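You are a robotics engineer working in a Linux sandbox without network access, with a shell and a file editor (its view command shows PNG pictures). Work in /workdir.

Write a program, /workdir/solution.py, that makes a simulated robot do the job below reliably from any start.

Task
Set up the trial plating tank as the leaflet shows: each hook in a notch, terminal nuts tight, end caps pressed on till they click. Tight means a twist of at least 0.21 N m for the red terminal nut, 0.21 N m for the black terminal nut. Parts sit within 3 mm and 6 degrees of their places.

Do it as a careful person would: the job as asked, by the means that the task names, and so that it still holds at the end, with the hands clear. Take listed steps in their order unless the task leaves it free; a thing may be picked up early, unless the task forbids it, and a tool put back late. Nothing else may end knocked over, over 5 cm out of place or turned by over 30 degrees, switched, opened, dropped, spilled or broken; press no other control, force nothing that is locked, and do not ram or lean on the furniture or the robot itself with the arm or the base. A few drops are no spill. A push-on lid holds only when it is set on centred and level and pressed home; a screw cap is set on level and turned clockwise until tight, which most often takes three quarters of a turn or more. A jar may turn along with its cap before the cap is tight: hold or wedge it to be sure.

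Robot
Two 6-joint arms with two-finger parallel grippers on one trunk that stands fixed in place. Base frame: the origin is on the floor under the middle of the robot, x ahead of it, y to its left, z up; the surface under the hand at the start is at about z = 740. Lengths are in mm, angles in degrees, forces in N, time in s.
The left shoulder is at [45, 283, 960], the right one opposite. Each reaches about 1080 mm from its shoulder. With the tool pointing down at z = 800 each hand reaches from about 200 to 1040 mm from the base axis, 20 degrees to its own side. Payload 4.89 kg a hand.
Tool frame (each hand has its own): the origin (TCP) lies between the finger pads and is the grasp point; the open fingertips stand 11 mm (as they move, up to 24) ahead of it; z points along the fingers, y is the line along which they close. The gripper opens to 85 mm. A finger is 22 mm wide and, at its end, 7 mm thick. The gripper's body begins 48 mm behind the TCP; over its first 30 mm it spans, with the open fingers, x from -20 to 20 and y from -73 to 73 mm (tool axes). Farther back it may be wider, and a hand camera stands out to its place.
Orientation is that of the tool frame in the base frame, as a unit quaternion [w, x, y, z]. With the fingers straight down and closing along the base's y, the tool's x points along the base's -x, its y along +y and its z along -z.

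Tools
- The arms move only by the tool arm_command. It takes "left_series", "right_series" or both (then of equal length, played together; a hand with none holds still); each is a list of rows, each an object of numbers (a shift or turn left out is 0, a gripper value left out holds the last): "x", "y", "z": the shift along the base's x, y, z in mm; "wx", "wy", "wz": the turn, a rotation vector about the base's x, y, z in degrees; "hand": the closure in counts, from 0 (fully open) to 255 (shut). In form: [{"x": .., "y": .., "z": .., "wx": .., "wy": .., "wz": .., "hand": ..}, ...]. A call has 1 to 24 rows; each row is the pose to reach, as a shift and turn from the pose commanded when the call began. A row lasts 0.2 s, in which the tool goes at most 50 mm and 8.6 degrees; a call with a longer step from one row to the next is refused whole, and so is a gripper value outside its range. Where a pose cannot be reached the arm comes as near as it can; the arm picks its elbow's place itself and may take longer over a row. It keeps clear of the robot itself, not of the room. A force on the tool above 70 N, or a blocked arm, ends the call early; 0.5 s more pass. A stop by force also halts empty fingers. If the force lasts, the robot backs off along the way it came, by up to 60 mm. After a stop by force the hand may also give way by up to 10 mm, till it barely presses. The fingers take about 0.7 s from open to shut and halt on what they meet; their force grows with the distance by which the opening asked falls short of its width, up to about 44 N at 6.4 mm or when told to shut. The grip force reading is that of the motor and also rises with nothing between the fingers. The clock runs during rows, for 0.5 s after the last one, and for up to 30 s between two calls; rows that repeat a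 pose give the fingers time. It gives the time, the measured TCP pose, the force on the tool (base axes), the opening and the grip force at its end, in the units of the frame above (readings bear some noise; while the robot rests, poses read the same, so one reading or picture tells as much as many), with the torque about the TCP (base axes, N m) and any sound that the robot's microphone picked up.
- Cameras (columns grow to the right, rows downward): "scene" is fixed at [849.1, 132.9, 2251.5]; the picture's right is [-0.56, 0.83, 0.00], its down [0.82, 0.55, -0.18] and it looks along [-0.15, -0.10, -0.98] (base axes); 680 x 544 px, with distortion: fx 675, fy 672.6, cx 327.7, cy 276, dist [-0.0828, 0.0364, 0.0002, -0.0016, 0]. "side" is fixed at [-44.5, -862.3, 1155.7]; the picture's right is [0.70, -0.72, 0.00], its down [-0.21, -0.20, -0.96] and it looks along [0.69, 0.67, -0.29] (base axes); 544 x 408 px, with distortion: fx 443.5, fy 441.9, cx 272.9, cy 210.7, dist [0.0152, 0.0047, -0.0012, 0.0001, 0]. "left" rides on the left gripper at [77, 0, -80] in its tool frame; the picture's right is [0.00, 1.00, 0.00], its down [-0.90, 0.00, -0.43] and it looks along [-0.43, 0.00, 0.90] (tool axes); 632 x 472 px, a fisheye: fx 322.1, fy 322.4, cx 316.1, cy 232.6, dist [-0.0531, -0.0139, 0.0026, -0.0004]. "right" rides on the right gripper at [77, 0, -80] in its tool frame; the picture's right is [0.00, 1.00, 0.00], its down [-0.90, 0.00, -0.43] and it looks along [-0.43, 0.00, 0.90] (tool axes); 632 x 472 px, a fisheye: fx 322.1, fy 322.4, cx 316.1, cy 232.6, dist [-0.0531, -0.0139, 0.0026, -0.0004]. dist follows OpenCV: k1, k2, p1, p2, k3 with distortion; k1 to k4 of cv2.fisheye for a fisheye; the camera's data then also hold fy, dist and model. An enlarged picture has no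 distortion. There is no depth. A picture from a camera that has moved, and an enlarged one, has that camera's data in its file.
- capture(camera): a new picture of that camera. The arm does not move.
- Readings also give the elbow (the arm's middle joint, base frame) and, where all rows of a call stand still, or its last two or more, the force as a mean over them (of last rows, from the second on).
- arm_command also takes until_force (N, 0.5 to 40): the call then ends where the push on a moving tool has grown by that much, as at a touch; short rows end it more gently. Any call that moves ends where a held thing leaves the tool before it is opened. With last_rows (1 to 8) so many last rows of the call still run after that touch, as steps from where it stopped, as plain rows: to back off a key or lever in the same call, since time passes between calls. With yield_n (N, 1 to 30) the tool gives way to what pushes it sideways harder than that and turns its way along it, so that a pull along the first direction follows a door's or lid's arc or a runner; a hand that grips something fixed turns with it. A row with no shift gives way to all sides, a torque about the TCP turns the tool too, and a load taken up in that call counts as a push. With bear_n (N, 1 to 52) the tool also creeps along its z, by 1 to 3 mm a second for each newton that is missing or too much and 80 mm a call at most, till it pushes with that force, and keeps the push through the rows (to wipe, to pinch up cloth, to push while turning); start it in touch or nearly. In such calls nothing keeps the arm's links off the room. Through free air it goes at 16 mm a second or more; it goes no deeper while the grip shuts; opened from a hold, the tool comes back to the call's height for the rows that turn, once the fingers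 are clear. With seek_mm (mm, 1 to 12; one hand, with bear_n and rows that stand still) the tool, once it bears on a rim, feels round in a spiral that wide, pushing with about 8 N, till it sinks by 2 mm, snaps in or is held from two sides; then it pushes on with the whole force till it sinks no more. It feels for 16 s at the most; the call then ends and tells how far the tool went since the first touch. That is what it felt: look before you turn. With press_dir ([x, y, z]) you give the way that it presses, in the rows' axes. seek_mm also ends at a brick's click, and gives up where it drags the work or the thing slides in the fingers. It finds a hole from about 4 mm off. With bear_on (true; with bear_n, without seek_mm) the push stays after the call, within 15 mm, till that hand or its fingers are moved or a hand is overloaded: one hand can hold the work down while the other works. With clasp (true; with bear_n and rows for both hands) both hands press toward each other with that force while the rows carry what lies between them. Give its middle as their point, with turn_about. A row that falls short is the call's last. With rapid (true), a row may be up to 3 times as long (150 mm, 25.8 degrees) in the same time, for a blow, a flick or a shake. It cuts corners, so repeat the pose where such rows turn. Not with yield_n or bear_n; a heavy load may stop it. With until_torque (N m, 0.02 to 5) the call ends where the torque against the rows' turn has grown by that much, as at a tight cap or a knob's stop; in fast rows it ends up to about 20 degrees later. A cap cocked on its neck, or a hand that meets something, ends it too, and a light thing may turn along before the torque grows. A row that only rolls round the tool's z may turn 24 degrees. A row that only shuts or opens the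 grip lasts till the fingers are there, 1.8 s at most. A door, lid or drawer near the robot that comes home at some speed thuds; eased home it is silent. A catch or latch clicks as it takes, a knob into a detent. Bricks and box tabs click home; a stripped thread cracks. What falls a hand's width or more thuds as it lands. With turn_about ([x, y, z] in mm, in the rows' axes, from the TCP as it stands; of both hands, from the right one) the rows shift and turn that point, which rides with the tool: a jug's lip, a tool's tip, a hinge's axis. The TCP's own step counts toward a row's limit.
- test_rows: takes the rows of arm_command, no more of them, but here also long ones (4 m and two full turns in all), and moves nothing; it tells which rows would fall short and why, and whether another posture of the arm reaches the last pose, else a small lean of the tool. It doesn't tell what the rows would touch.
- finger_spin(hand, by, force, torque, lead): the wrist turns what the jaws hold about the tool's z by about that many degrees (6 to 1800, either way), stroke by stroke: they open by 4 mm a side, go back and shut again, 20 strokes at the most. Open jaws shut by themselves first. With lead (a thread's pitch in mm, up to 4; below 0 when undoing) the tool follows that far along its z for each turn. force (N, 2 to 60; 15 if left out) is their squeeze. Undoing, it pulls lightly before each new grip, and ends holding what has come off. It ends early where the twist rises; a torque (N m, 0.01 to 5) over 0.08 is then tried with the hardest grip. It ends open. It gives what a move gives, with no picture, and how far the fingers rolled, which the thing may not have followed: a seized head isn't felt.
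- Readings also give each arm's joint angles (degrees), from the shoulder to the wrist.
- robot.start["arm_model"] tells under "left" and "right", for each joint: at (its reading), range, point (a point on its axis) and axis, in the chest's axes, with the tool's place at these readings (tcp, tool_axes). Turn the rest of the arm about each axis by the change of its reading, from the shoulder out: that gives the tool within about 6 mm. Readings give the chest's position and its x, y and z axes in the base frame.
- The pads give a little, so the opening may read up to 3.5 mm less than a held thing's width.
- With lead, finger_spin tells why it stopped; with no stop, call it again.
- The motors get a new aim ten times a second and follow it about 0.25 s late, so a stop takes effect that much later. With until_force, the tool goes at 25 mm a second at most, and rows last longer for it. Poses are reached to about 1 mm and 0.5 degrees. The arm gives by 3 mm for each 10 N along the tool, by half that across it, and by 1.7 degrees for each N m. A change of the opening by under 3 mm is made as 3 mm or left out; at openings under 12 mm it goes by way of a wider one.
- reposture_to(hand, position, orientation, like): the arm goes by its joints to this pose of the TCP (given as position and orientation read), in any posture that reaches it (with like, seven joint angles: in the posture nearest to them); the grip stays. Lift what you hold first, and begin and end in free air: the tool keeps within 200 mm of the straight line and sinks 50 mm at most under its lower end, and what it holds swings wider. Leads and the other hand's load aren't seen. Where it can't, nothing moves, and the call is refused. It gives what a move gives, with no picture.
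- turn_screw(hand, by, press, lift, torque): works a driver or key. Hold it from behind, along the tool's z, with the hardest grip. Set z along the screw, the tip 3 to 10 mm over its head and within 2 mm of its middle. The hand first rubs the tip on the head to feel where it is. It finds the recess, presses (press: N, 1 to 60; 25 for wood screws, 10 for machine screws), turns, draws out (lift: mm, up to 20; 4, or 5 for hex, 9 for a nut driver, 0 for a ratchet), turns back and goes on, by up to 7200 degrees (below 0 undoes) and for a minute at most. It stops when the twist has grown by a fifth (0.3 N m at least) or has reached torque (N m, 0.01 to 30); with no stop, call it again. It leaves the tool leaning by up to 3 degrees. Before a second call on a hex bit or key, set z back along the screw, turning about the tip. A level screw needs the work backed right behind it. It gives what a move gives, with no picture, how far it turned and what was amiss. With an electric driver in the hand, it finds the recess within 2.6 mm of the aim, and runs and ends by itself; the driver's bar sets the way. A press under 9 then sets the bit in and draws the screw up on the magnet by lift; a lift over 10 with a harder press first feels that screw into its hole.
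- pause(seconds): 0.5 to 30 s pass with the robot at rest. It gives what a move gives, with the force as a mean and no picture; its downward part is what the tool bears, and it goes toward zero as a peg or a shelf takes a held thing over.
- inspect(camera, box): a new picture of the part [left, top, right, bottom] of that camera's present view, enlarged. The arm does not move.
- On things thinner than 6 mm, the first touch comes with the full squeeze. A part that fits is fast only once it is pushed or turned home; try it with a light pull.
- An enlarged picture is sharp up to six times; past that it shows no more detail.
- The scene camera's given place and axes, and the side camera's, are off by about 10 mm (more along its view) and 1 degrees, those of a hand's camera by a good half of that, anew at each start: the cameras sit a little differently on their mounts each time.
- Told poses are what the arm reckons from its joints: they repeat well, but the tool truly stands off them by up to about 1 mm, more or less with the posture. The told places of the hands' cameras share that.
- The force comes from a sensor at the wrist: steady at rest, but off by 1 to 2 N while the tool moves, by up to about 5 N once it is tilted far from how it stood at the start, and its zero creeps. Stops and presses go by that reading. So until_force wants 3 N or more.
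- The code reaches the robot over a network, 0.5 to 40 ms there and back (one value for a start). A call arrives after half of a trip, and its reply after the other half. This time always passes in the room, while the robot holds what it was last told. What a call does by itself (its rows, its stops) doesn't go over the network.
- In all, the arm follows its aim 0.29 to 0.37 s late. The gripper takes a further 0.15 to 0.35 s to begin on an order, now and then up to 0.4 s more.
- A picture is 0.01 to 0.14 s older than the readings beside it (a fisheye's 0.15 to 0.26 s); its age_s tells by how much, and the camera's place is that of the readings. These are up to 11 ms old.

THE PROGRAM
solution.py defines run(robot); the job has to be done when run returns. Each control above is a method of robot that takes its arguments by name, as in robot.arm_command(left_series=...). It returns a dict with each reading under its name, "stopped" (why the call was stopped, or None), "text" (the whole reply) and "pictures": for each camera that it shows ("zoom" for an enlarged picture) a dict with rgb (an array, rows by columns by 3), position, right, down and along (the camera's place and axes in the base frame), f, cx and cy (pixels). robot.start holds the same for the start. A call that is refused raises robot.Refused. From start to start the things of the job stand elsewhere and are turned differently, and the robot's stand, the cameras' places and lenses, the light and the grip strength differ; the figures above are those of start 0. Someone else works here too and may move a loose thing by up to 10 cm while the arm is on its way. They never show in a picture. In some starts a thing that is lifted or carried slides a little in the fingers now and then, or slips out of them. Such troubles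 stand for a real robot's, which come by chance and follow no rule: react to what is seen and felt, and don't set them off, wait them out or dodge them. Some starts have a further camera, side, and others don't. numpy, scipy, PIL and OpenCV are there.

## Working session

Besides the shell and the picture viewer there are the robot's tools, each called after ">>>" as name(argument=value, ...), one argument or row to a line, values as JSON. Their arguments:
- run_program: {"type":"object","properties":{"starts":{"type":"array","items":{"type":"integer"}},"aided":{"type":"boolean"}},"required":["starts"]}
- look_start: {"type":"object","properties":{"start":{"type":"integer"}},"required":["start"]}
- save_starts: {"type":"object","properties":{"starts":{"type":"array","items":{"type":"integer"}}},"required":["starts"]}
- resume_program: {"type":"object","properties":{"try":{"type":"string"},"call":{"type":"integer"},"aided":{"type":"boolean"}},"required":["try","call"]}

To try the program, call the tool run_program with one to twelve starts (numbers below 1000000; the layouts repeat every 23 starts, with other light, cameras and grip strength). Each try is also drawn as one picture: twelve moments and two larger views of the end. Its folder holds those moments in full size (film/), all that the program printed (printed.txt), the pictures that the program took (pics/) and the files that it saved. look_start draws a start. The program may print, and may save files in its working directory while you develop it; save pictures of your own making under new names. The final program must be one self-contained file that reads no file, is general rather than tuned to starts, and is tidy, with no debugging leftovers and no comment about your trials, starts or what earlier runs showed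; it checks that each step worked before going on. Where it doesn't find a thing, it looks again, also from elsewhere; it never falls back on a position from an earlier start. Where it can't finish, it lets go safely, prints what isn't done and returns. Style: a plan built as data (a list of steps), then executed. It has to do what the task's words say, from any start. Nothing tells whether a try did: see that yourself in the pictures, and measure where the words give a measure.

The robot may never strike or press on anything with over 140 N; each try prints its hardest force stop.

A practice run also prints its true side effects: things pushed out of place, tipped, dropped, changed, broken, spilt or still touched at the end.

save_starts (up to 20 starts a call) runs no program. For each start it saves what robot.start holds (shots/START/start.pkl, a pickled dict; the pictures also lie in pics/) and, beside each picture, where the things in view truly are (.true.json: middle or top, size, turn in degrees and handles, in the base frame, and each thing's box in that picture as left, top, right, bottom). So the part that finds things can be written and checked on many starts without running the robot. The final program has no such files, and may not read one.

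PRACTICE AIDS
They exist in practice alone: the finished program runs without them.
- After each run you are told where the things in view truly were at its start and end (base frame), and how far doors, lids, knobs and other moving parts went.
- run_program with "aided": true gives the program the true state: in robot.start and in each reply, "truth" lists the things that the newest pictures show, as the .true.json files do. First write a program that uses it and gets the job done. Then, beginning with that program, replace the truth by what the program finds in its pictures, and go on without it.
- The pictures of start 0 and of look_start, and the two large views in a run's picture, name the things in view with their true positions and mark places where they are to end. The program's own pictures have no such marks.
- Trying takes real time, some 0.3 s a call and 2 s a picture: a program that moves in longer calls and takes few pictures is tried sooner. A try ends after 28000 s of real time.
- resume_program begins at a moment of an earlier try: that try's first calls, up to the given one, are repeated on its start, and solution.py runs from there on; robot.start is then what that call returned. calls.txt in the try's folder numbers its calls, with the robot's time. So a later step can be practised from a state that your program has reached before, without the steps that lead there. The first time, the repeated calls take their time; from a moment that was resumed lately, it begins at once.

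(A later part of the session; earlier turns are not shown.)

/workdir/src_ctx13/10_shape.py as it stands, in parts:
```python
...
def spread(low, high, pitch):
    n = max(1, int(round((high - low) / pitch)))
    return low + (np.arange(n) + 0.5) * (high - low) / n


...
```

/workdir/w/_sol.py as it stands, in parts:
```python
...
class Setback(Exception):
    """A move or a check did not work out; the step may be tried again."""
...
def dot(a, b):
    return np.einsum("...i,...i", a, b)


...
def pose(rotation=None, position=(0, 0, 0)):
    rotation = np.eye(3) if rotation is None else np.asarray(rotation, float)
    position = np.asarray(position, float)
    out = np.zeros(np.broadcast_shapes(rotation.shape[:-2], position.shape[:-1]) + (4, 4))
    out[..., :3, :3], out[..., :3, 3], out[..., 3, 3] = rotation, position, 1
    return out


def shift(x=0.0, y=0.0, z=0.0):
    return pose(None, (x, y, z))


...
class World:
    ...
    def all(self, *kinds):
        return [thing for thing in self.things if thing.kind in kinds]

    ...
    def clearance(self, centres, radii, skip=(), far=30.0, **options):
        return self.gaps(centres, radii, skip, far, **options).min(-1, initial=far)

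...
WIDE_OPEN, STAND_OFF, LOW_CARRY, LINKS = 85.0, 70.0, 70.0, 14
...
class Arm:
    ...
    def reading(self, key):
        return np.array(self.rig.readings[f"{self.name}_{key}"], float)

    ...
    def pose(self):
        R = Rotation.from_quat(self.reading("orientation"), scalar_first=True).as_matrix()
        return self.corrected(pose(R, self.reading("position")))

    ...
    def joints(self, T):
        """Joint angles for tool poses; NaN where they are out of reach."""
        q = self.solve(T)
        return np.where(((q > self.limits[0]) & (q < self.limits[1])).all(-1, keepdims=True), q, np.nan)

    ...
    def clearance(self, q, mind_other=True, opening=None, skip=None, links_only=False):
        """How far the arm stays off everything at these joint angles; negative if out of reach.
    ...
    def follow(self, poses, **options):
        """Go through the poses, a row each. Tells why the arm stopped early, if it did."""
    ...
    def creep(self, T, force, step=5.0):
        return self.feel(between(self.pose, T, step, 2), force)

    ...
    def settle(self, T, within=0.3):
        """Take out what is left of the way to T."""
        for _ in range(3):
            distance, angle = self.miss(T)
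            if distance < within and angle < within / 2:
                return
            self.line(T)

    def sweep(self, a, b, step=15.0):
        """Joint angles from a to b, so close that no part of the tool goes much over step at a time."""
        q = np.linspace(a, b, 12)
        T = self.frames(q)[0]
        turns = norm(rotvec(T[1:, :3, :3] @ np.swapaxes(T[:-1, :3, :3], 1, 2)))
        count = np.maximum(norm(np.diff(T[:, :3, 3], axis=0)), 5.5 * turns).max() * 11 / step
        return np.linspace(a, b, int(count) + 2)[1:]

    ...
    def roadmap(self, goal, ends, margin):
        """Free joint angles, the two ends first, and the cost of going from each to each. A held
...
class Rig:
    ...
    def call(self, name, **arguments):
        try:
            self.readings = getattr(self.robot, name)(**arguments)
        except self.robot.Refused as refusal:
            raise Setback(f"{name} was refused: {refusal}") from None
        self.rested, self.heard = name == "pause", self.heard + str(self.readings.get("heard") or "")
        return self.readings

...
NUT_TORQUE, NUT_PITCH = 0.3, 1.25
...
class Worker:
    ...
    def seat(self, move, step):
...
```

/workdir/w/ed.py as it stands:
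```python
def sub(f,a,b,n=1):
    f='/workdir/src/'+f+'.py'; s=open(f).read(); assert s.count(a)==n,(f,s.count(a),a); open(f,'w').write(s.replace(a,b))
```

```bash
cd /workdir/w && cat > e1.py <<'E'
from ed import sub
sub('40_arm','''        """Joint angles to pass on a free way to the goal: the shortest path through a lazily tested roadmap."""
        ends = np.array([self.angles, self.joints(goal)])
        if not np.isfinite(ends).all():
            raise Setback(f"the {self.name} arm cannot reach that")
        for margin in np.minimum((20, 8, 5, 3), self.clearance(ends).min()) - 1.5:
''','''        """Joint angles to pass on a free way to the goal: the shortest path through a lazily tested
        roadmap. Only the first leg may be as tight as the place where the arm stands."""
        ends = np.array([self.angles, self.joints(goal)])
        here, there = self.clearance(ends)
        if there < GRAZE:
            raise Setback(f"the {self.name} arm cannot reach that")
        for margin in np.minimum((20, 8, 5, 3), np.clip(here, GRAZE, there)) - 1.5:
''')
sub('40_arm','''                    if (a, b) not in free and self.clearance(self.sweep(nodes[a], nodes[b])).min() < margin:
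''','''                    least = margin if a else min(margin, here - 1.5)
                    if (a, b) not in free and self.clearance(self.sweep(nodes[a], nodes[b])).min() < least:
''')
sub('40_arm','WIDE_OPEN, STAND_OFF, LOW_CARRY, LINKS = 85.0, 70.0, 70.0, 14\n','''WIDE_OPEN, STAND_OFF, LOW_CARRY, LINKS = 85.0, 70.0, 70.0, 14
GRAZE = -5.0  # the clearance at which the balls round an arm, which are larger than it, may mean a touch
''')
sub('40_arm','''    @property
    def holds(self):''','''    @property
    def push(self):
        """The force that the tool exerts along its fingers."""
        return -dot(self.reading("ft_force"), self.pose[:3, 2])

    @property
    def holds(self):''')
sub('80_work','''        """Go in from the stand-off and close the fingers on the part at its pose, or come out again."""
''','''        """Go in from the stand-off and close the fingers on the part at its pose, or come out again.
        The fingers reach further as they close, so they must not bear on anything then."""
''')
sub('80_work','''        left = arm.creep(tool, 8, 4)
        if (arm.creep(tool, 4, 1) if 1 < left < 8 else left) < 2.5:
            arm.spread(0)
''','''        idle, left = arm.push, arm.creep(tool, 8, 4)
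        if (arm.creep(tool, 4, 1) if 1 < left < 8 else left) < 2.5:
            if arm.push > idle + 1.8:
                arm.follow([arm.pose @ shift(z=-1.2)])
            arm.spread(0)
''')
sub('80_work','''        part, arm.held = arm.held, None
        part.pose = arm.pose @ arm.grip
''','''        part, arm.held, arm.claims = arm.held, None, []
        part.pose = arm.pose @ arm.grip
''')
sub('80_work','part.pose, part.seat, part.failed, arm.claims = seat, step, [], []','part.pose, part.seat, part.failed = seat, step, []')
sub('80_work','''        turn_made = 0
        for by in (150, 1050, 1050, 1050, 1050):
            reply = self.rig.call("finger_spin", hand=arm.name, by=by, force=20, torque=NUT_TORQUE, lead=NUT_PITCH)
            turn_made += reply["fingers rolled"]
            if "torque asked for" in (reply["stopped"] or ""):
                break
            arm.settle(pose(arm.pose[:3, :3], [*seat[:2, 3], arm.pose[2, 3]]), 0.6)
        else:
''','''        turn_made = 0
        for by in (150, 1050, 1050, 1050, 1050):
            reply = self.rig.call("finger_spin", hand=arm.name, by=by, force=20, torque=NUT_TORQUE, lead=NUT_PITCH)
            turn_made, tight = turn_made + reply["fingers rolled"], "torque asked for" in (reply["stopped"] or "")
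            if tight or arm.opening < 2:
                break
            arm.settle(pose(arm.pose[:3, :3], [*seat[:2, 3], arm.pose[2, 3]]), 0.6)
        if not tight:
''')
E
python3 e1.py && cd .. && cat src/10_shape.py src/15_models.py src/20_fit.py
```

```text
# ---------------------------------------------------------------------------------------------
# Shapes: unions of boxes and of turned profiles along the local z axis
# ---------------------------------------------------------------------------------------------

def box(x, y, z):
    """Box from three spans; a single number is a half width."""
    return np.array([(-s, s) if np.isscalar(s) else sorted(s) for s in (x, y, z)], float).T


def rectangle(x, y, z):
    (x0, y0, _), (x1, y1, _) = box(x, y, 0)
    corners = [(x0, y0, z), (x1, y0, z), (x1, y1, z), (x0, y1, z)]
    return [(corners[i - 1], corners[i]) for i in range(4)]


def spread(low, high, pitch):
    n = max(1, int(round((high - low) / pitch)))
    return low + (np.arange(n) + 0.5) * (high - low) / n


class Shape:
    """boxes and rounds (x, y, [(z, radius), ...]) are solid; marks and rings (x, y, z, radius)
    are further edges on their faces; glass is solid too, but shows no edges worth following.
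    A fit must find edges both above and below the height of the neck."""

    def __init__(self, boxes=(), rounds=(), marks=(), rings=(), glass=(), pitch=3.0, grain=2.5, neck=-1.0):
        self.neck = neck
        self.boxes = np.array(list(boxes) + list(glass)).reshape(-1, 2, 3)
        self.drums = np.array([(x, y, z0, z1, min(r0, r1), max(r0, r1)) for x, y, profile in rounds
                               for (z0, r0), (z1, r1) in zip(profile, profile[1:]) if z1 > z0]).reshape(-1, 6)
        lines = [np.array(m, float) for m in marks] + [e for b in boxes for e in self._real_edges(b)]
        self.lines = np.array(lines).reshape(-1, 2, 3)
        samples = [(a + unit(b - a) * s, unit(b - a)) for a, b in self.lines if norm(b - a) > 2.5
                   for s in spread(0.7, norm(b - a) - 0.7, pitch)]
        circles = list(rings) + [(x, y, z, r) for x, y, profile in rounds for z, r in profile if r > 1.6]
        for x, y, z, r in circles:
            samples += [((x, y, z) + r * bearing(a), bearing(a + 90))
                        for a in spread(0, 360, min(30, np.degrees(pitch / r)))]
        self.points, self.tangents = np.array(samples).reshape(-1, 2, 3).transpose(1, 0, 2)
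        self.flanks = np.array([(x, y, z, np.interp(z, (z0, z1), (r0, r1))) for x, y, profile in rounds
                                for (z0, r0), (z1, r1) in zip(profile, profile[1:]) if z1 - z0 > 4 * abs(r1 - r0) + 2
                                for z in spread(z0 + 0.5, z1 - 0.5, min(pitch, 3))]).reshape(-1, 4)
        hull = [box((x - r, x + r), (y - r, y + r), (z0, z1)) for x, y, z0, z1, _, r in self.drums]
        corners = np.array(list(self.boxes) + hull).reshape(-1, 3)
        self.bounds = np.array([corners.min(0), corners.max(0)])
        self.middle, self.radius = self.bounds.mean(0), norm(self.bounds[1] - self.bounds[0]) / 2
        self.cores = np.array([np.average(b, 0, (1 - s, s)) for b in self.boxes for s in (0.35, 0.65)] + [
            (x + dx, y, (z0 + z1) / 2) for x, y, z0, z1, r, _ in self.drums if r > 8.5 for dx in (-r / 3, r / 3)])
        self.skin, self.sparse_skin = self.surface(grain), self.surface(3 * grain)

    def _real_edges(self, b):
        """The stretches of a box's edges along which the whole shape has a corner."""
        for axis in range(3):
            u, v = (axis + 1) % 3, (axis + 2) % 3
            cuts = np.unique(np.clip(self.boxes[:, :, axis], b[0, axis], b[1, axis]))
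            for i, j in itertools.product((0, 1), repeat=2):
                line = np.zeros((len(cuts), 3))
                line[:, axis], line[:, u], line[:, v] = cuts, b[i, u], b[j, v]
                filled = sum(self.distance((line[1:] + line[:-1]) / 2 + np.eye(3)[u] * du + np.eye(3)[v] * dv) < 0
                             for du in (-0.1, 0.1) for dv in (-0.1, 0.1))
                flips = np.nonzero(np.diff(np.r_[0, filled % 2, 0]))[0]
                yield from (line[[start, stop]] for start, stop in flips.reshape(-1, 2))

    def surface(self, grain):
        """Points over the surface, about four grains apart."""
        points = []
        for b in self.boxes:
            steps = [np.linspace(lo, hi, 2 + int((hi - lo) / (4 * grain))) for lo, hi in b.T]
            grid = np.array(list(itertools.product(*steps)))
            points += list(grid[((grid == b[0]) | (grid == b[1])).any(1)])
        for x, y, z0, z1, _, r in self.drums:
            points += [(x, y, z) + r * bearing(a) for z in np.linspace(z0, z1, 2 + int((z1 - z0) / (3 * grain)))
                       for a in range(0, 360, 30 if r > 8 else 90)]
        return np.array(points)

    def distance(self, points):
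        """Signed distance of points (in the shape's frame) from its surface."""
        p = np.asarray(points, np.float32)
        x, y, z = p[..., 0], p[..., 1], p[..., 2]
        best = np.full(p.shape[:-1], 1e6, np.float32)
        gaps = [[np.abs(v - float(lo + hi) / 2) - float(hi - lo) / 2 for v, lo, hi in zip((x, y, z), *b)]
                for b in self.boxes]
        gaps += [[np.hypot(x - cx, y - cy) - r, np.abs(z - (z0 + z1) / 2) - (z1 - z0) / 2]
                 for cx, cy, z0, z1, _, r in self.drums.tolist()]
        for gap in gaps:
            outside = np.sqrt(sum(np.maximum(g, 0) ** 2 for g in gap))
            best = np.minimum(best, outside + np.minimum(np.maximum.reduce(gap), 0))
        return best

    def hides(self, points, eye, inset=0.25):
        """Which sight lines from the points to the eye (both in the shape's frame) cross the shape."""
        d = eye - points
        d[np.abs(d) < 1e-9] = 1e-9
        hidden = np.zeros(len(points), bool)
        if len(self.boxes):
            start, way = np.ascontiguousarray(points.T)[:, None], np.ascontiguousarray(d.T)[:, None]
            a, b = ((self.boxes[:, end].T[..., None] + inward - start) / way for end, inward in enumerate((inset, -inset)))
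            enter, leave = np.minimum(a, b).max(0), np.maximum(a, b).min(0)
            hidden |= (np.maximum(enter, 0) < np.minimum(leave, 1)).any(0)
        if len(self.drums):
            x, y, z0, z1, r, _ = self.drums.T[:, :, None]
            a, b = (z0 + 0.1 - points[:, 2]) / d[:, 2], (z1 - 0.1 - points[:, 2]) / d[:, 2]
            enter, leave = np.maximum(np.minimum(a, b), 0), np.minimum(np.maximum(a, b), 1)
            px, py = points[:, 0] - x, points[:, 1] - y
            t = np.clip(-(px * d[:, 0] + py * d[:, 1]) / (d[:, 0] ** 2 + d[:, 1] ** 2), enter, leave)
            hidden |= ((enter < leave) & (np.hypot(px + t * d[:, 0], py + t * d[:, 1]) < r - inset)).any(0)
        return hidden

    def outline(self, eye):
        """Points and tangents of the edges that an eye (in the shape's frame) sees."""
        points, tangents = self.points, self.tangents
        if len(self.flanks):
            axis, r = self.flanks[:, :3], self.flanks[:, 3:]
            toward = (eye - axis) * (1, 1, 0)
            c = np.minimum(r / np.maximum(norm(toward), 1e-6)[:, None], 1)
            near, side = axis + unit(toward) * r * c, cross(EZ, unit(toward)) * r * np.sqrt(1 - c * c)
            points = np.vstack([points, near + side, near - side])
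            tangents = np.vstack([tangents, np.tile(EZ, (2 * len(axis), 1))])
        seen = ~self.hides(points, eye) & (np.abs(dot(unit(eye - points), tangents)) < 0.96)
        return points[seen], tangents[seen]


@dataclass(eq=False)
class Thing:
    """score tells how well it was seen, seat is the step that it has done, failed lists the holds
    that did not work, rests counts how often it was put down, and home is where a fixture stood
    before it was slid aside."""
    kind: str
    shape: Shape
    pose: np.ndarray
    score: float = 0.0
    seat: object = None
    confirmed: bool = False
    failed: list = field(default_factory=list)
    rests: int = 0
    home: np.ndarray = None

    @property
    def middle(self):
        return self.pose[:3, :3] @ self.shape.middle + self.pose[:3, 3]

    @property
    def skin(self):
        return apply(self.pose, self.shape.skin)

    def distance(self, points):
        return self.shape.distance(apply(inverse(self.pose), np.reshape(points, (-1, 3))))


# ---------------------------------------------------------------------------------------------
# The things of the job. In the tank's frame the red terminals are at +x, the instruments at +y.
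# ---------------------------------------------------------------------------------------------

BENCH, BENCH_DEPTH = 740.0, 840.0
DECK, POST_TOP, POST_X, HOLE_Y = 123.0, 142.0, 125.0, 78.8
FRONT_Y, MIDDLE_Y, BACK_Y = -74.3, -24.3, 25.7
BAR_END, NOTCH = 9.7, 8.5
SIDES = (-1, 1)
PINS = [(s * 5, 0, [(29.6, 1.65), (37.7, 1.65)]) for s in SIDES]


def turned(*profile, more=(), **options):
    return Shape(rounds=[(0, 0, list(profile)), *more], pitch=2.0, **options)


def bar_shape(ridges):
    ends = [box((s * 112.6, s * 137), 10, (0, BAR_END)) for s in SIDES]
    return Shape([box(112.6, 6.6, (0, NOTCH)), *ends, *(box(span, 6.6, (NOTCH, 15)) for span in ridges)],
                 rings=[(s * POST_X, 0, BAR_END, 4.4) for s in SIDES])


def hanger_shape(thickness):
    """The origin is the middle of the hook's roof; the plate hangs on the +y side."""
    plate = box(19, (9.8 - thickness / 2, 9.8 + thickness / 2), (-103.5, -35.5))
    return Shape([box(10, 11.7, (0, 12)), box(10, (7.7, 11.7), (-35.5, 0)), box(10, (-11.7, -7.7), (-14.5, 0)), plate],
                 pitch=2.5, grain=1.6, neck=-35)


def finger_reach(opening):
    """How far the fingertips stand ahead of the TCP."""
    return np.sqrt(57.0 ** 2 - (opening / 2 - 5) ** 2) - 32.5


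@cache
def finger_shape(opening):
    h, tip = opening / 2, finger_reach(opening)
    return Shape([box(11, (s * h, s * (h + 7)), (tip - 37.5, tip)) for s in SIDES], [(0, 0, [(-300, 39), (-90, 39)])],
                 glass=[box(7, (s * (h + 7), s * (h + 13.5)), (tip - 45, tip - 6)) for s in SIDES]
                 + [box(20, (s * min(h, 12), s * 68), (-90, tip - 39)) for s in SIDES], grain=20)


SHAPES = {
    "tank": Shape(
        [*(box((s * 107, s * 145), (-104.3, 57.6), (115, DECK)) for s in SIDES),
         box(145, (57.6, 104.7), (115, DECK)), box(107, (-104.3, -98.5), (115, 118.6))],
        [(s * POST_X, y, [(DECK, 3.9), (POST_TOP - 1.8, 3.9), (POST_TOP, 2.95)])
         for s in SIDES for y in (FRONT_Y, MIDDLE_Y, BACK_Y)],
        [line for s, y in ((1, FRONT_Y), (-1, MIDDLE_Y), (1, BACK_Y))
         for line in rectangle((s * 109.3, s * 143.1), (y - 20, y + 20), DECK)],
        [(-70, HOLE_Y, DECK, 7.8), (0, HOLE_Y, DECK, 3.9), (70, HOLE_Y, DECK, 8.7)],
        [box(124.5, (-104.3, 99), (0, 12)), box(124.5, (-104.3, -98.5), (12, 115)), box(124.5, (92, 99), (12, 115)),
         *(box((s * 118, s * 124.5), (-98.5, 92), (12, 115)) for s in SIDES)], grain=20),
    "rack": Shape([box(118, 54, (0, 7.7)), *(box((s * 108, s * 118), 45, (7.7, 114.5)) for s in SIDES),
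                   *(box(108, (s * 26, s * 40), (104.5, 114.5)) for s in SIDES)], pitch=5, grain=20),
    "stand": Shape([box(32, 94.7, (0, 7.7)), box(20, 94.7, (102.5, 110.2)),
                    *(box(20, (s * 87, s * 94.7), (7.7, 102.5)) for s in SIDES)], pitch=5, grain=20),
    "cradle": Shape([*(box((s * 74, s * 85.5), 61, (0, 14)) for s in SIDES),
                     *(box(74, (s * 51.5, s * 61), (0, 4)) for s in SIDES)], pitch=4, grain=20),
    "shelf": Shape([box((0, 200), 215, (86, 99)), *(box((0, 200), (s * 201, s * 215), (0, 86)) for s in SIDES)],
                   glass=[box((225, 400), 2000, (0, 1500)), box((90, 225), 212, (99, 230))], pitch=8, grain=900),
    "leaflet": Shape(glass=[box((0, 12), 212, (-4, 304))], marks=rectangle(0, 210, 300), grain=900),
    "heater": turned((-98, 3.4), (-91.5, 6.8), (0, 6.8), (0, 13), (27.6, 13), (29.6, 11), more=PINS),
    "thermometer": turned((-99, 1.5), (-94.5, 2.95), (0, 2.95), (0, 16), (14.2, 16)),
    "air pipe": turned((-98.5, 4), (-94.3, 7.6), (-80, 7.6), (-77.5, 3.9), (0, 3.9), (0, 12), (15.7, 12), (17.8, 10),
                       (17.8, 4), (31.4, 3)),
    "anode bar": bar_shape([(-99, -52), (-27.8, 27.8), (52, 99)]),
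    "cathode bar": bar_shape([(-99, -72), (-47.8, -12), (12, 47.8), (72, 99)]),
    "red nut": turned((0, 8), (5.1, 8), (5.1, 13.6), (13.6, 13.6), (21.1, 13.6), (22, 12.8)),
    "cap": turned((0, 9), (14.8, 9), (18.1, 6)),
    "panel": hanger_shape(2),
    "anode": hanger_shape(4),
}
SHAPES["black nut"], SHAPES["pins"] = SHAPES["red nut"], Shape(rounds=PINS, pitch=1.0)
LEAFLET_ON_SHELF = shift(5, 0, 103) @ turn(EY, 30.2)
FIXTURES = ("tank", "shelf", "rack", "stand", "cradle")
INSTRUMENTS, BARS = ("heater", "thermometer", "air pipe"), ("anode bar", "cathode bar")
NUTS, HANGERS = ("red nut", "black nut"), ("panel", "anode")
SMALL = NUTS + ("cap",)
STOCK = {**dict.fromkeys(FIXTURES, 1), "heater": 1, "air pipe": 1, "anode bar": 2, "cathode bar": 1,
         "panel": 3, "anode": 4, "red nut": 2, "black nut": 1, "thermometer": 1, "cap": 3}


# ---------------------------------------------------------------------------------------------
# Pictures, and fitting a shape to their edges
# ---------------------------------------------------------------------------------------------

class View:
    """An enlarged (undistorted) picture with its camera's pose and colour cast, and the tool's
    pose as told; blinds hide part of it."""

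    def __init__(self, picture, hand, told, cast):
        self.told, self.pose, self.cast = told, None, cast
        self.hand, self.rgb, self.blinds = hand, picture["rgb"], []
        self.f, self.centre = picture["f"], np.array([picture["cx"], picture["cy"]], float)
        self.size = np.array(self.rgb.shape[1::-1])
        self._slopes = None

    @property
    def eye(self):
        return self.pose[:3, 3]

    def project(self, points):
        """Pixels and depths of points."""
        p = (points - self.eye) @ self.pose[:3, :3]
        return p[..., :2] / np.maximum(p[..., 2:], 1e-3) * self.f + self.centre, p[..., 2]

    def rays(self, pixels):
        flat = (pixels - self.centre) / self.f
        return unit(np.concatenate([flat, np.ones(flat.shape[:-1] + (1,))], -1)) @ self.pose[:3, :3].T

    def holds(self, points, border=3.0):
        pixels, depth = self.project(points)
        room = np.minimum(pixels, self.size - 1 - pixels)
        return (depth > 20) & (np.minimum(room[..., 0], room[..., 1]) > border)

    def sees(self, points, others):
        """Which points are in the picture and not hidden by any of the other things."""
        seen = self.holds(points)
        if not seen.any():
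            return seen
        middle = points[seen].mean(0)
        reach, others = norm(points[seen] - middle).max(), [*self.blinds, *others]
        poses, bounds = np.array([other.pose for other in others]), np.array([other.shape.bounds for other in others])
        ends = (np.array([middle, self.eye]) - poses[:, None, :3, 3]) @ poses[:, :3, :3]
        a, b = ((bounds[:, k] + pad - ends[:, 0]) / (ends[:, 1] - ends[:, 0] + 1e-9) for k, pad in enumerate((-reach, reach)))
        for k in np.nonzero(np.minimum(a, b).max(1, initial=0) < np.maximum(a, b).min(1, initial=1))[0]:
            seen[seen] = ~others[k].shape.hides((points[seen] - poses[k, :3, 3]) @ poses[k, :3, :3], ends[k, 1])
        return seen

    def lab(self):
        return cv2.cvtColor(self.rgb.astype(np.float32) / 255, cv2.COLOR_RGB2Lab)

    def slopes(self):
        """Structure tensor of the colours over the root of its trace, in 64ths of the picture's own grain."""
        if self._slopes is None:
            image = cv2.GaussianBlur(np.sqrt(self.rgb.astype(np.float32) + 12) * 24, (0, 0), 0.8)
            gx, gy = (cv2.Scharr(image, cv2.CV_32F, *order, scale=1 / 32) for order in ((1, 0), (0, 1)))
            tensor = np.dstack([(gx * gx).sum(2), (gx * gy).sum(2), (gy * gy).sum(2)])
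            trace = tensor[..., :1] + tensor[..., 2:] + 1e-3
            grain = np.percentile(trace[::3, ::3], 40) + 0.5
            self._slopes = np.clip(64 * tensor / np.sqrt(trace * grain), -3e4, 3e4).astype(np.int16)
        return self._slopes

    def edges_near(self, pixels, normals, reach):
        """Offset (along the normals) and worth (0..1) of the likeliest edge within about reach pixels."""
        span = int(np.ceil(min(2.2 * reach, 40))) + 1
        steps = np.arange(-span, span + 1, dtype=np.float32)
        (x, y), (nx, ny) = (v.T.astype(np.float32)[..., None] for v in (pixels, normals))
        J = cv2.remap(self.slopes(), x + nx * steps, y + ny * steps, cv2.INTER_LINEAR) / np.float32(64)
        trace = J[..., 0] + J[..., 2]
        across = trace * (J[..., 0] * (nx * nx) + J[..., 1] * (2 * nx * ny) + J[..., 2] * (ny * ny))
        along = trace * trace - across
        size = np.sqrt(np.maximum(across, 0))
        before, here, after = size[:, :-2], size[:, 1:-1], size[:, 2:]
        peak = (here >= before) & (here > after)
        offset = steps[1:-1] + np.where(peak, (before - after) / (2 * (before - 2 * here + after) - 1e-6), 0)
        clean = np.sqrt(np.maximum(across - 6 * along - 1.5, 0))[:, 1:-1]
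        worth = peak * clean / (clean + 1.5) * np.exp(-0.5 * (offset / reach) ** 2)
        best = np.arange(len(pixels)), worth.argmax(1)
        return offset[best], worth[best]


def edge_terms(view, points, tangents, pivot, reach):
    """Offsets (mm) of the picture's edges from these points, their worth, and how a small shift
    and turn (radians) about the pivot would move the points."""
    pixels, depth = view.project(points)
    normals = unit(view.project(points + 0.1 * tangents)[0] - pixels)[:, ::-1] * (-1, 1)
    scale = view.f / depth
    offset, worth = view.edges_near(pixels, normals, max(reach * scale.mean(), 0.8))
    across = np.column_stack([normals, -dot(pixels - view.centre, normals) / view.f]) @ view.pose[:3, :3].T
    return offset / scale, worth, np.hstack([across, cross(points - pivot, across)])


def visible_edges(shape, T, view, others=(), thin=1):
    points, tangents = shape.outline(apply(inverse(T), view.eye))
    points, tangents = points[::thin], tangents[::thin]
    seen = view.sees(apply(T, points), others)
    return points[seen], tangents[seen]


def nudged(T, step, pivot):
    R = Rotation.from_rotvec(step[3:]).as_matrix()
    return pose(R, pivot + step[:3] - R @ pivot) @ T


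FREE = (20, 20, 20, 30, 30, 30)


def fit(shape, T, views, others=(), reaches=(2, 1, 0.5), slack=FREE, axes=np.eye(3), pivot=None, thin=1):
    """Pull a shape's pose onto the edges in the views. slack is how far it may stray along and
    about the axes. Gives the pose and, for each view and end of the shape, the amount of edge
    found and of edge looked for."""
    pivot = apply(T, shape.middle) if pivot is None else pivot
    basis = np.kron(np.eye(2), axes)
    prior = basis @ np.diag(1 / np.r_[slack[:3], np.radians(slack[3:])] ** 2) @ basis.T
    strayed, tally = np.zeros(6), np.zeros((len(views), 2, 2))
    for stage, reach in enumerate(reaches):
        if stage % 2 == 0:
            edges = [visible_edges(shape, T, view, others, thin) for view in views]
        for _ in range(2):
            terms = {i: edge_terms(view, apply(T, points), tangents @ T[:3, :3].T, pivot, reach)
                     for i, (view, (points, tangents)) in enumerate(zip(views, edges)) if len(points) > 2}
            if not terms:
                return T, tally
            offset, worth, J = (np.concatenate(column) for column in zip(*terms.values()))
            step = np.zeros(6)
            for _ in range(3):
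                weight = worth / (1 + ((offset - J @ step) / (0.7 * reach)) ** 2) / (4 * reach ** 2)
                step = np.linalg.solve(J.T @ (J * weight[:, None]) + prior, J.T @ (weight * offset) - prior @ strayed)
            T, strayed = nudged(T, step, pivot + strayed[:3]), strayed + step
    for i, (_, worth, _) in terms.items():
        upper = edges[i][0][:, 2] > shape.neck
        tally[i] = [(worth[end].sum() * thin, end.sum() * thin) for end in (~upper, upper)]
    return T, tally


def glance(points, tangents, poses, view, reach):
    """For each of many poses, how much edge a view shows at these points of a shape; NaN if out of it."""
    places, ways = apply(poses, points), tangents @ np.swapaxes(poses[:, :3, :3], 1, 2)
    inside, found = np.nonzero(view.holds(places).all(1))[0], np.full(len(poses), np.nan)
    for k in np.array_split(inside, len(inside) * len(points) // 20000 + 1) if len(inside) and len(points) else ():
        worth = edge_terms(view, places[k].reshape(-1, 3), ways[k].reshape(-1, 3), 0, reach)[1]
        found[k] = worth.reshape(len(k), -1).mean(1)
    return found


def slid(shape, T, views, others):
    """The pose, slid over the bench to where its edges meet those of the views best."""
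    steps = np.arange(-12, 13, 3)
    poses = moved(T, np.array([(x, y, 0) for x in steps for y in steps if np.hypot(x, y) < 13]))
    thin = max(1, len(shape.points) // 50)
    found = [glance(*visible_edges(shape, T, view, others, thin), poses, view, 1.2) for view in views]
    return poses[np.nansum(found, 0).argmax()]


def rolled(kind, T, views, others):
    """The pose of a part; for the heater, rolled till its pins lie on edges of the views."""
    if kind != "heater":
        return T
    poses, found = T @ turn(EZ, np.arange(-90, 90, 3)), np.zeros(60)
    for (k, guess), view in itertools.product(enumerate(poses), views):
        points, tangents = visible_edges(SHAPES["pins"], guess, view, [*others, Thing(kind, SHAPES[kind], guess)])
        if len(points):
            found[k] += edge_terms(view, apply(guess, points), tangents @ guess[:3, :3].T, 0, 0.4)[1].sum()
    return poses[found.argmax()] if found.max() > 0 else T


def support(tally):
    """One figure for how well the edges of a fit were found: about 0.6 if true, under 0.3 if false."""
    found, sought = tally.sum(0).T
    whole = found.sum() / (sought.sum() + 25)
    return float(min(whole, 1.4 * ((found + 25 * whole) / (sought + 25)).min()))
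```

```bash
cd /workdir && cat src/50_lines.py
```

```text
# ---------------------------------------------------------------------------------------------
# Calibrating the hand cameras, and raising edges to lines in space
# ---------------------------------------------------------------------------------------------

def landmarks(view):
    """Pixels and descriptors of features, taken from the picture as if seen from straight above."""
    ray = view.rays(view.size / 2)
    spot = view.eye + ray * (BENCH + 40 - view.eye[2]) / ray[2]
    pitch = 0.8 * norm(spot - view.eye) / view.f
    plane = np.array([[0, pitch, spot[0] - 450 * pitch], [pitch, 0, spot[1] - 450 * pitch], [0, 0, spot[2]]])
    lens = np.array([[view.f, 0, view.centre[0]], [0, view.f, view.centre[1]], [0, 0, 1]])
    warp = lens @ view.pose[:3, :3].T @ (plane - np.outer(view.eye, EZ))
    grey = cv2.cvtColor(view.rgb, cv2.COLOR_RGB2GRAY)
    inside = np.zeros_like(grey)
    inside[6:-36, 6:-6] = 255
    flags = cv2.INTER_LINEAR | cv2.WARP_INVERSE_MAP
    flat = cv2.warpPerspective(grey, warp, (900, 900), flags=flags, borderMode=cv2.BORDER_REPLICATE)
    sift = cv2.SIFT_create(contrastThreshold=0.012, enable_precise_upscale=True)
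    found = sift.detect(flat, cv2.warpPerspective(inside, warp, (900, 900), flags=flags))
    upright = {k.pt: cv2.KeyPoint(*k.pt, k.size, 0, k.response, k.octave) for k in found if k.size < 14}
    if len(upright) < 3:
        return np.zeros((0, 2)), np.zeros((0, 128))
    found, words = sift.compute(flat, list(upright.values()))
    pixels = cv2.perspectiveTransform(np.array([k.pt for k in found])[None], warp)[0]
    return pixels, np.sqrt(words / (words.sum(1, keepdims=True) + 1e-6))


def common_landmarks(views):
    """Pairs of view numbers, and the two sight lines (camera frames) of a feature that both show."""
    marks = [landmarks(view) for view in views]
    pairs, sights = [], []
    for i, j in itertools.combinations([k for k in range(len(views)) if len(marks[k][0])], 2):
        a, b, base = views[i].rays(marks[i][0]), views[j].rays(marks[j][0]), views[j].eye - views[i].eye
        alike = marks[i][1] @ marks[j][1].T * (np.abs(unit(cross(a, base)) @ b.T) < 0.04)
        partner, (second, best) = alike.argmax(1), np.sort(alike, 1)[:, -2:].T
        for k in np.nonzero((alike.argmax(0)[partner] == np.arange(len(a))) & (best > 0.9)
                            & (1 - best < 0.55 * (1 - second)))[0]:
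            u, v = a[k], b[partner[k]]
            ranges = np.linalg.lstsq(np.c_[u, -v], base, rcond=None)[0]
            if ranges.min() > 100 and -30 < views[i].eye[2] + ranges[0] * u[2] - BENCH < 500 and u @ v < 0.995:
                pairs.append((i, j))
                sights.append((u @ views[i].pose[:3, :3], v @ views[j].pose[:3, :3]))
    return np.array(pairs), np.array(sights)


def calibrate(arms, views):
    """Find each camera's true mount and each joint's true zero: features must meet in space."""
    pairs, sights = common_landmarks(views)
    if len(pairs) < 100:
        raise Setback("too few features to calibrate the cameras")
    told, hands = np.array([view.told for view in views]), np.array([view.hand for view in views])
    spreads = np.array([6] * 3 + [0.015] * 3 + [0.07] * 6)

    def misses(x):
        cameras = np.empty_like(told)
        for arm, values in zip(arms, x.reshape(2, 12) * spreads):
            arm.mount, arm.zeros = nudged(MOUNT, values[:6], MOUNT[:3, 3]), values[6:]
            cameras[hands == arm.name] = arm.corrected(told[hands == arm.name]) @ arm.mount
        T = cameras[pairs]
        rays, base = (T[..., :3, :3] @ sights[..., None])[..., 0], T[:, 1, :3, 3] - T[:, 0, :3, 3]
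        normals = cross(rays, base[:, None])
        return 520 * (normals[:, 0] * rays[:, 1]).sum(1) / norm(normals.reshape(-1, 6))

    x = np.zeros(24)
    for scale in (8, 4, 2, 1, 0.6, 0.4, 0.4, 0.4, 0.4):
        miss = misses(x)
        J = np.stack([(misses(x + step * 1e-3) - miss) / 1e-3 for step in np.eye(24)], 1)
        weight = 1 / (1 + (miss / scale) ** 2) ** 2 / max(scale, 0.5) ** 2
        x -= np.linalg.solve(J.T @ (J * weight[:, None]) + np.eye(24), J.T @ (weight * miss) + x)
    if np.median(np.abs(misses(x))) > 1.5:
        raise Setback("the cameras' pictures do not agree")
    for view in views:
        arms[HANDS.index(view.hand)].place(view)


def segments(view):
    """Sight lines to both ends of each straight edge in a picture."""
    lab = cv2.cvtColor(cv2.GaussianBlur(view.rgb, (0, 0), 0.6), cv2.COLOR_RGB2LAB)
    finder = cv2.createLineSegmentDetector(cv2.LSD_REFINE_STD, 1.0, 0.6, 0.9)
    taken, kept = np.zeros(lab.shape[:2], np.uint8), [np.zeros((0, 2, 2))]
    for channel in (lab[..., 0], lab[..., 2]):
        found = finder.detect(channel)[0]
        ends = np.zeros((0, 2, 2)) if found is None else found.reshape(-1, 2, 2)
        ends = ends[norm(ends[:, 1] - ends[:, 0]) > 9]
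        along = np.clip(np.linspace(ends[:, 0], ends[:, 1], 9).round().astype(int), 0, view.size - 1)
        kept.append(ends[taken[along[..., 1], along[..., 0]].mean(0) < 0.6])
        cv2.polylines(taken, list(ends.round().astype(np.int32)), False, 1, 3)
    return view.rays(np.concatenate(kept))


def raise_lines(views, top, votes=2.3):
    """Lines in space (ends) and their weights, from the edges on which enough views agree."""
    rays = [segments(view).astype(np.float32) for view in views]
    normals = [unit(cross(r[:, 0], r[:, 1])).astype(np.float32) for r in rays]
    centres = np.array([view.eye + view.rays(view.size / 2) * (view.eye[2] - top) for view in views])
    lines, weights = [], []
    for i, view in enumerate(views):
        guesses = [np.zeros((0, 6))]
        for j, other in enumerate(views):
            base = (other.eye - view.eye).astype(np.float32)
            if norm(base) < 25 or norm(centres[i] - centres[j]) > 430:
                continue
            ends = rays[i].transpose(1, 0, 2)
            slopes = ends @ normals[j].T
            with np.errstate(divide="ignore", invalid="ignore"):
                ranges = (normals[j] @ base) / slopes
                height = float(view.eye[2] - top) + ranges * ends[..., 2:]
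            p, q = np.nonzero(((ranges > 80) & (height > -8) & (height < 400)).all(0)
                              & (np.abs(normals[i] @ normals[j].T) < 0.992))
            seen, run = ranges[:, p, q, None] * ends[:, p] - base, rays[j][:, 1] - rays[j][:, 0]
            run /= dot(run, run)[:, None]
            at = dot(seen, run[q]) / norm(seen) - dot(rays[j][:, 0], run)[q]
            low, high = at.min(0), at.max(0)
            length, shared = high - low, np.minimum(high, 1) - np.maximum(low, 0)
            keep = (shared > 0.5 * np.minimum(length, 1)) & (shared > 0.2 * np.maximum(length, 1))
            p, q = p[keep], q[keep]
            guesses.append(np.column_stack([p, np.full(len(p), j), ranges[:, p, q].T, slopes[:, p, q].T]))
        guesses = np.concatenate(guesses).astype(np.float32)
        guesses = guesses[np.argsort(guesses[:, 0], kind="stable")]
        for group in np.split(guesses, np.nonzero(np.diff(guesses[:, 0]))[0] + 1):
            if len(group) < votes:
                continue
            ranges, slopes = group[:, 2:4], group[:, 4:]
            near, far = ((ranges[:, k, None] - ranges[:, k]) * slopes[:, k] / 0.9 for k in (0, 1))
            agree = np.maximum(0, 1 - np.maximum(near * near, far * far))
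            score = np.maximum.reduceat(agree, np.r_[0, np.nonzero(np.diff(group[:, 1]))[0] + 1], axis=1).sum(1)
            if score.max() >= votes:
                trust = agree[score.argmax()][:, None] * slopes ** 2
                lines.append(view.eye + ((trust * ranges).sum(0) / trust.sum(0))[:, None] * rays[i][int(group[0, 0])])
                weights.append(score.max())
    return merged(np.array(lines).reshape(-1, 2, 3), np.array(weights))


def merged(lines, weights):
    """One line for each bundle of lines that run together."""
    lengths, ways = norm(lines[:, 1] - lines[:, 0]), unit(lines[:, 1] - lines[:, 0])
    left, result = np.ones(len(lines), bool), []
    for k in np.argsort(-weights * np.sqrt(lengths)):
        if left[k]:
            near = np.nonzero(left & (np.abs(ways @ ways[k]) > 0.99))[0]
            at = (lines[near] - lines[k, 0]) @ ways[k]
            off = norm(lines[near] - lines[k, 0] - at[..., None] * ways[k]).max(1)
            bundle = (off < 1.6) & (at.max(1) > 1) & (at.min(1) < lengths[k] - 1)
            left[near[bundle]] = False
            span = np.percentile(at[bundle].min(1), 20), np.percentile(at[bundle].max(1), 80)
            result.append(np.r_[(lines[k, 0] + np.outer(span, ways[k])).ravel(), weights[k] * np.sqrt(bundle.sum())])
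    result = np.array(result).reshape(-1, 7)
    return result[:, :6].reshape(-1, 2, 3), result[:, 6]


def along_lines(lines, pitch):
    """Points along lines, and the number of the line of each."""
    counts = np.maximum(1, np.round(norm(lines[:, 1] - lines[:, 0]) / pitch)).astype(int)
    whose = np.repeat(np.arange(len(lines)), counts)
    share = (np.arange(len(whose)) - np.repeat(np.cumsum(counts) - counts, counts) + 0.5) / counts[whose]
    return lines[whose, 0] + share[:, None] * (lines[whose, 1] - lines[whose, 0]), whose
```

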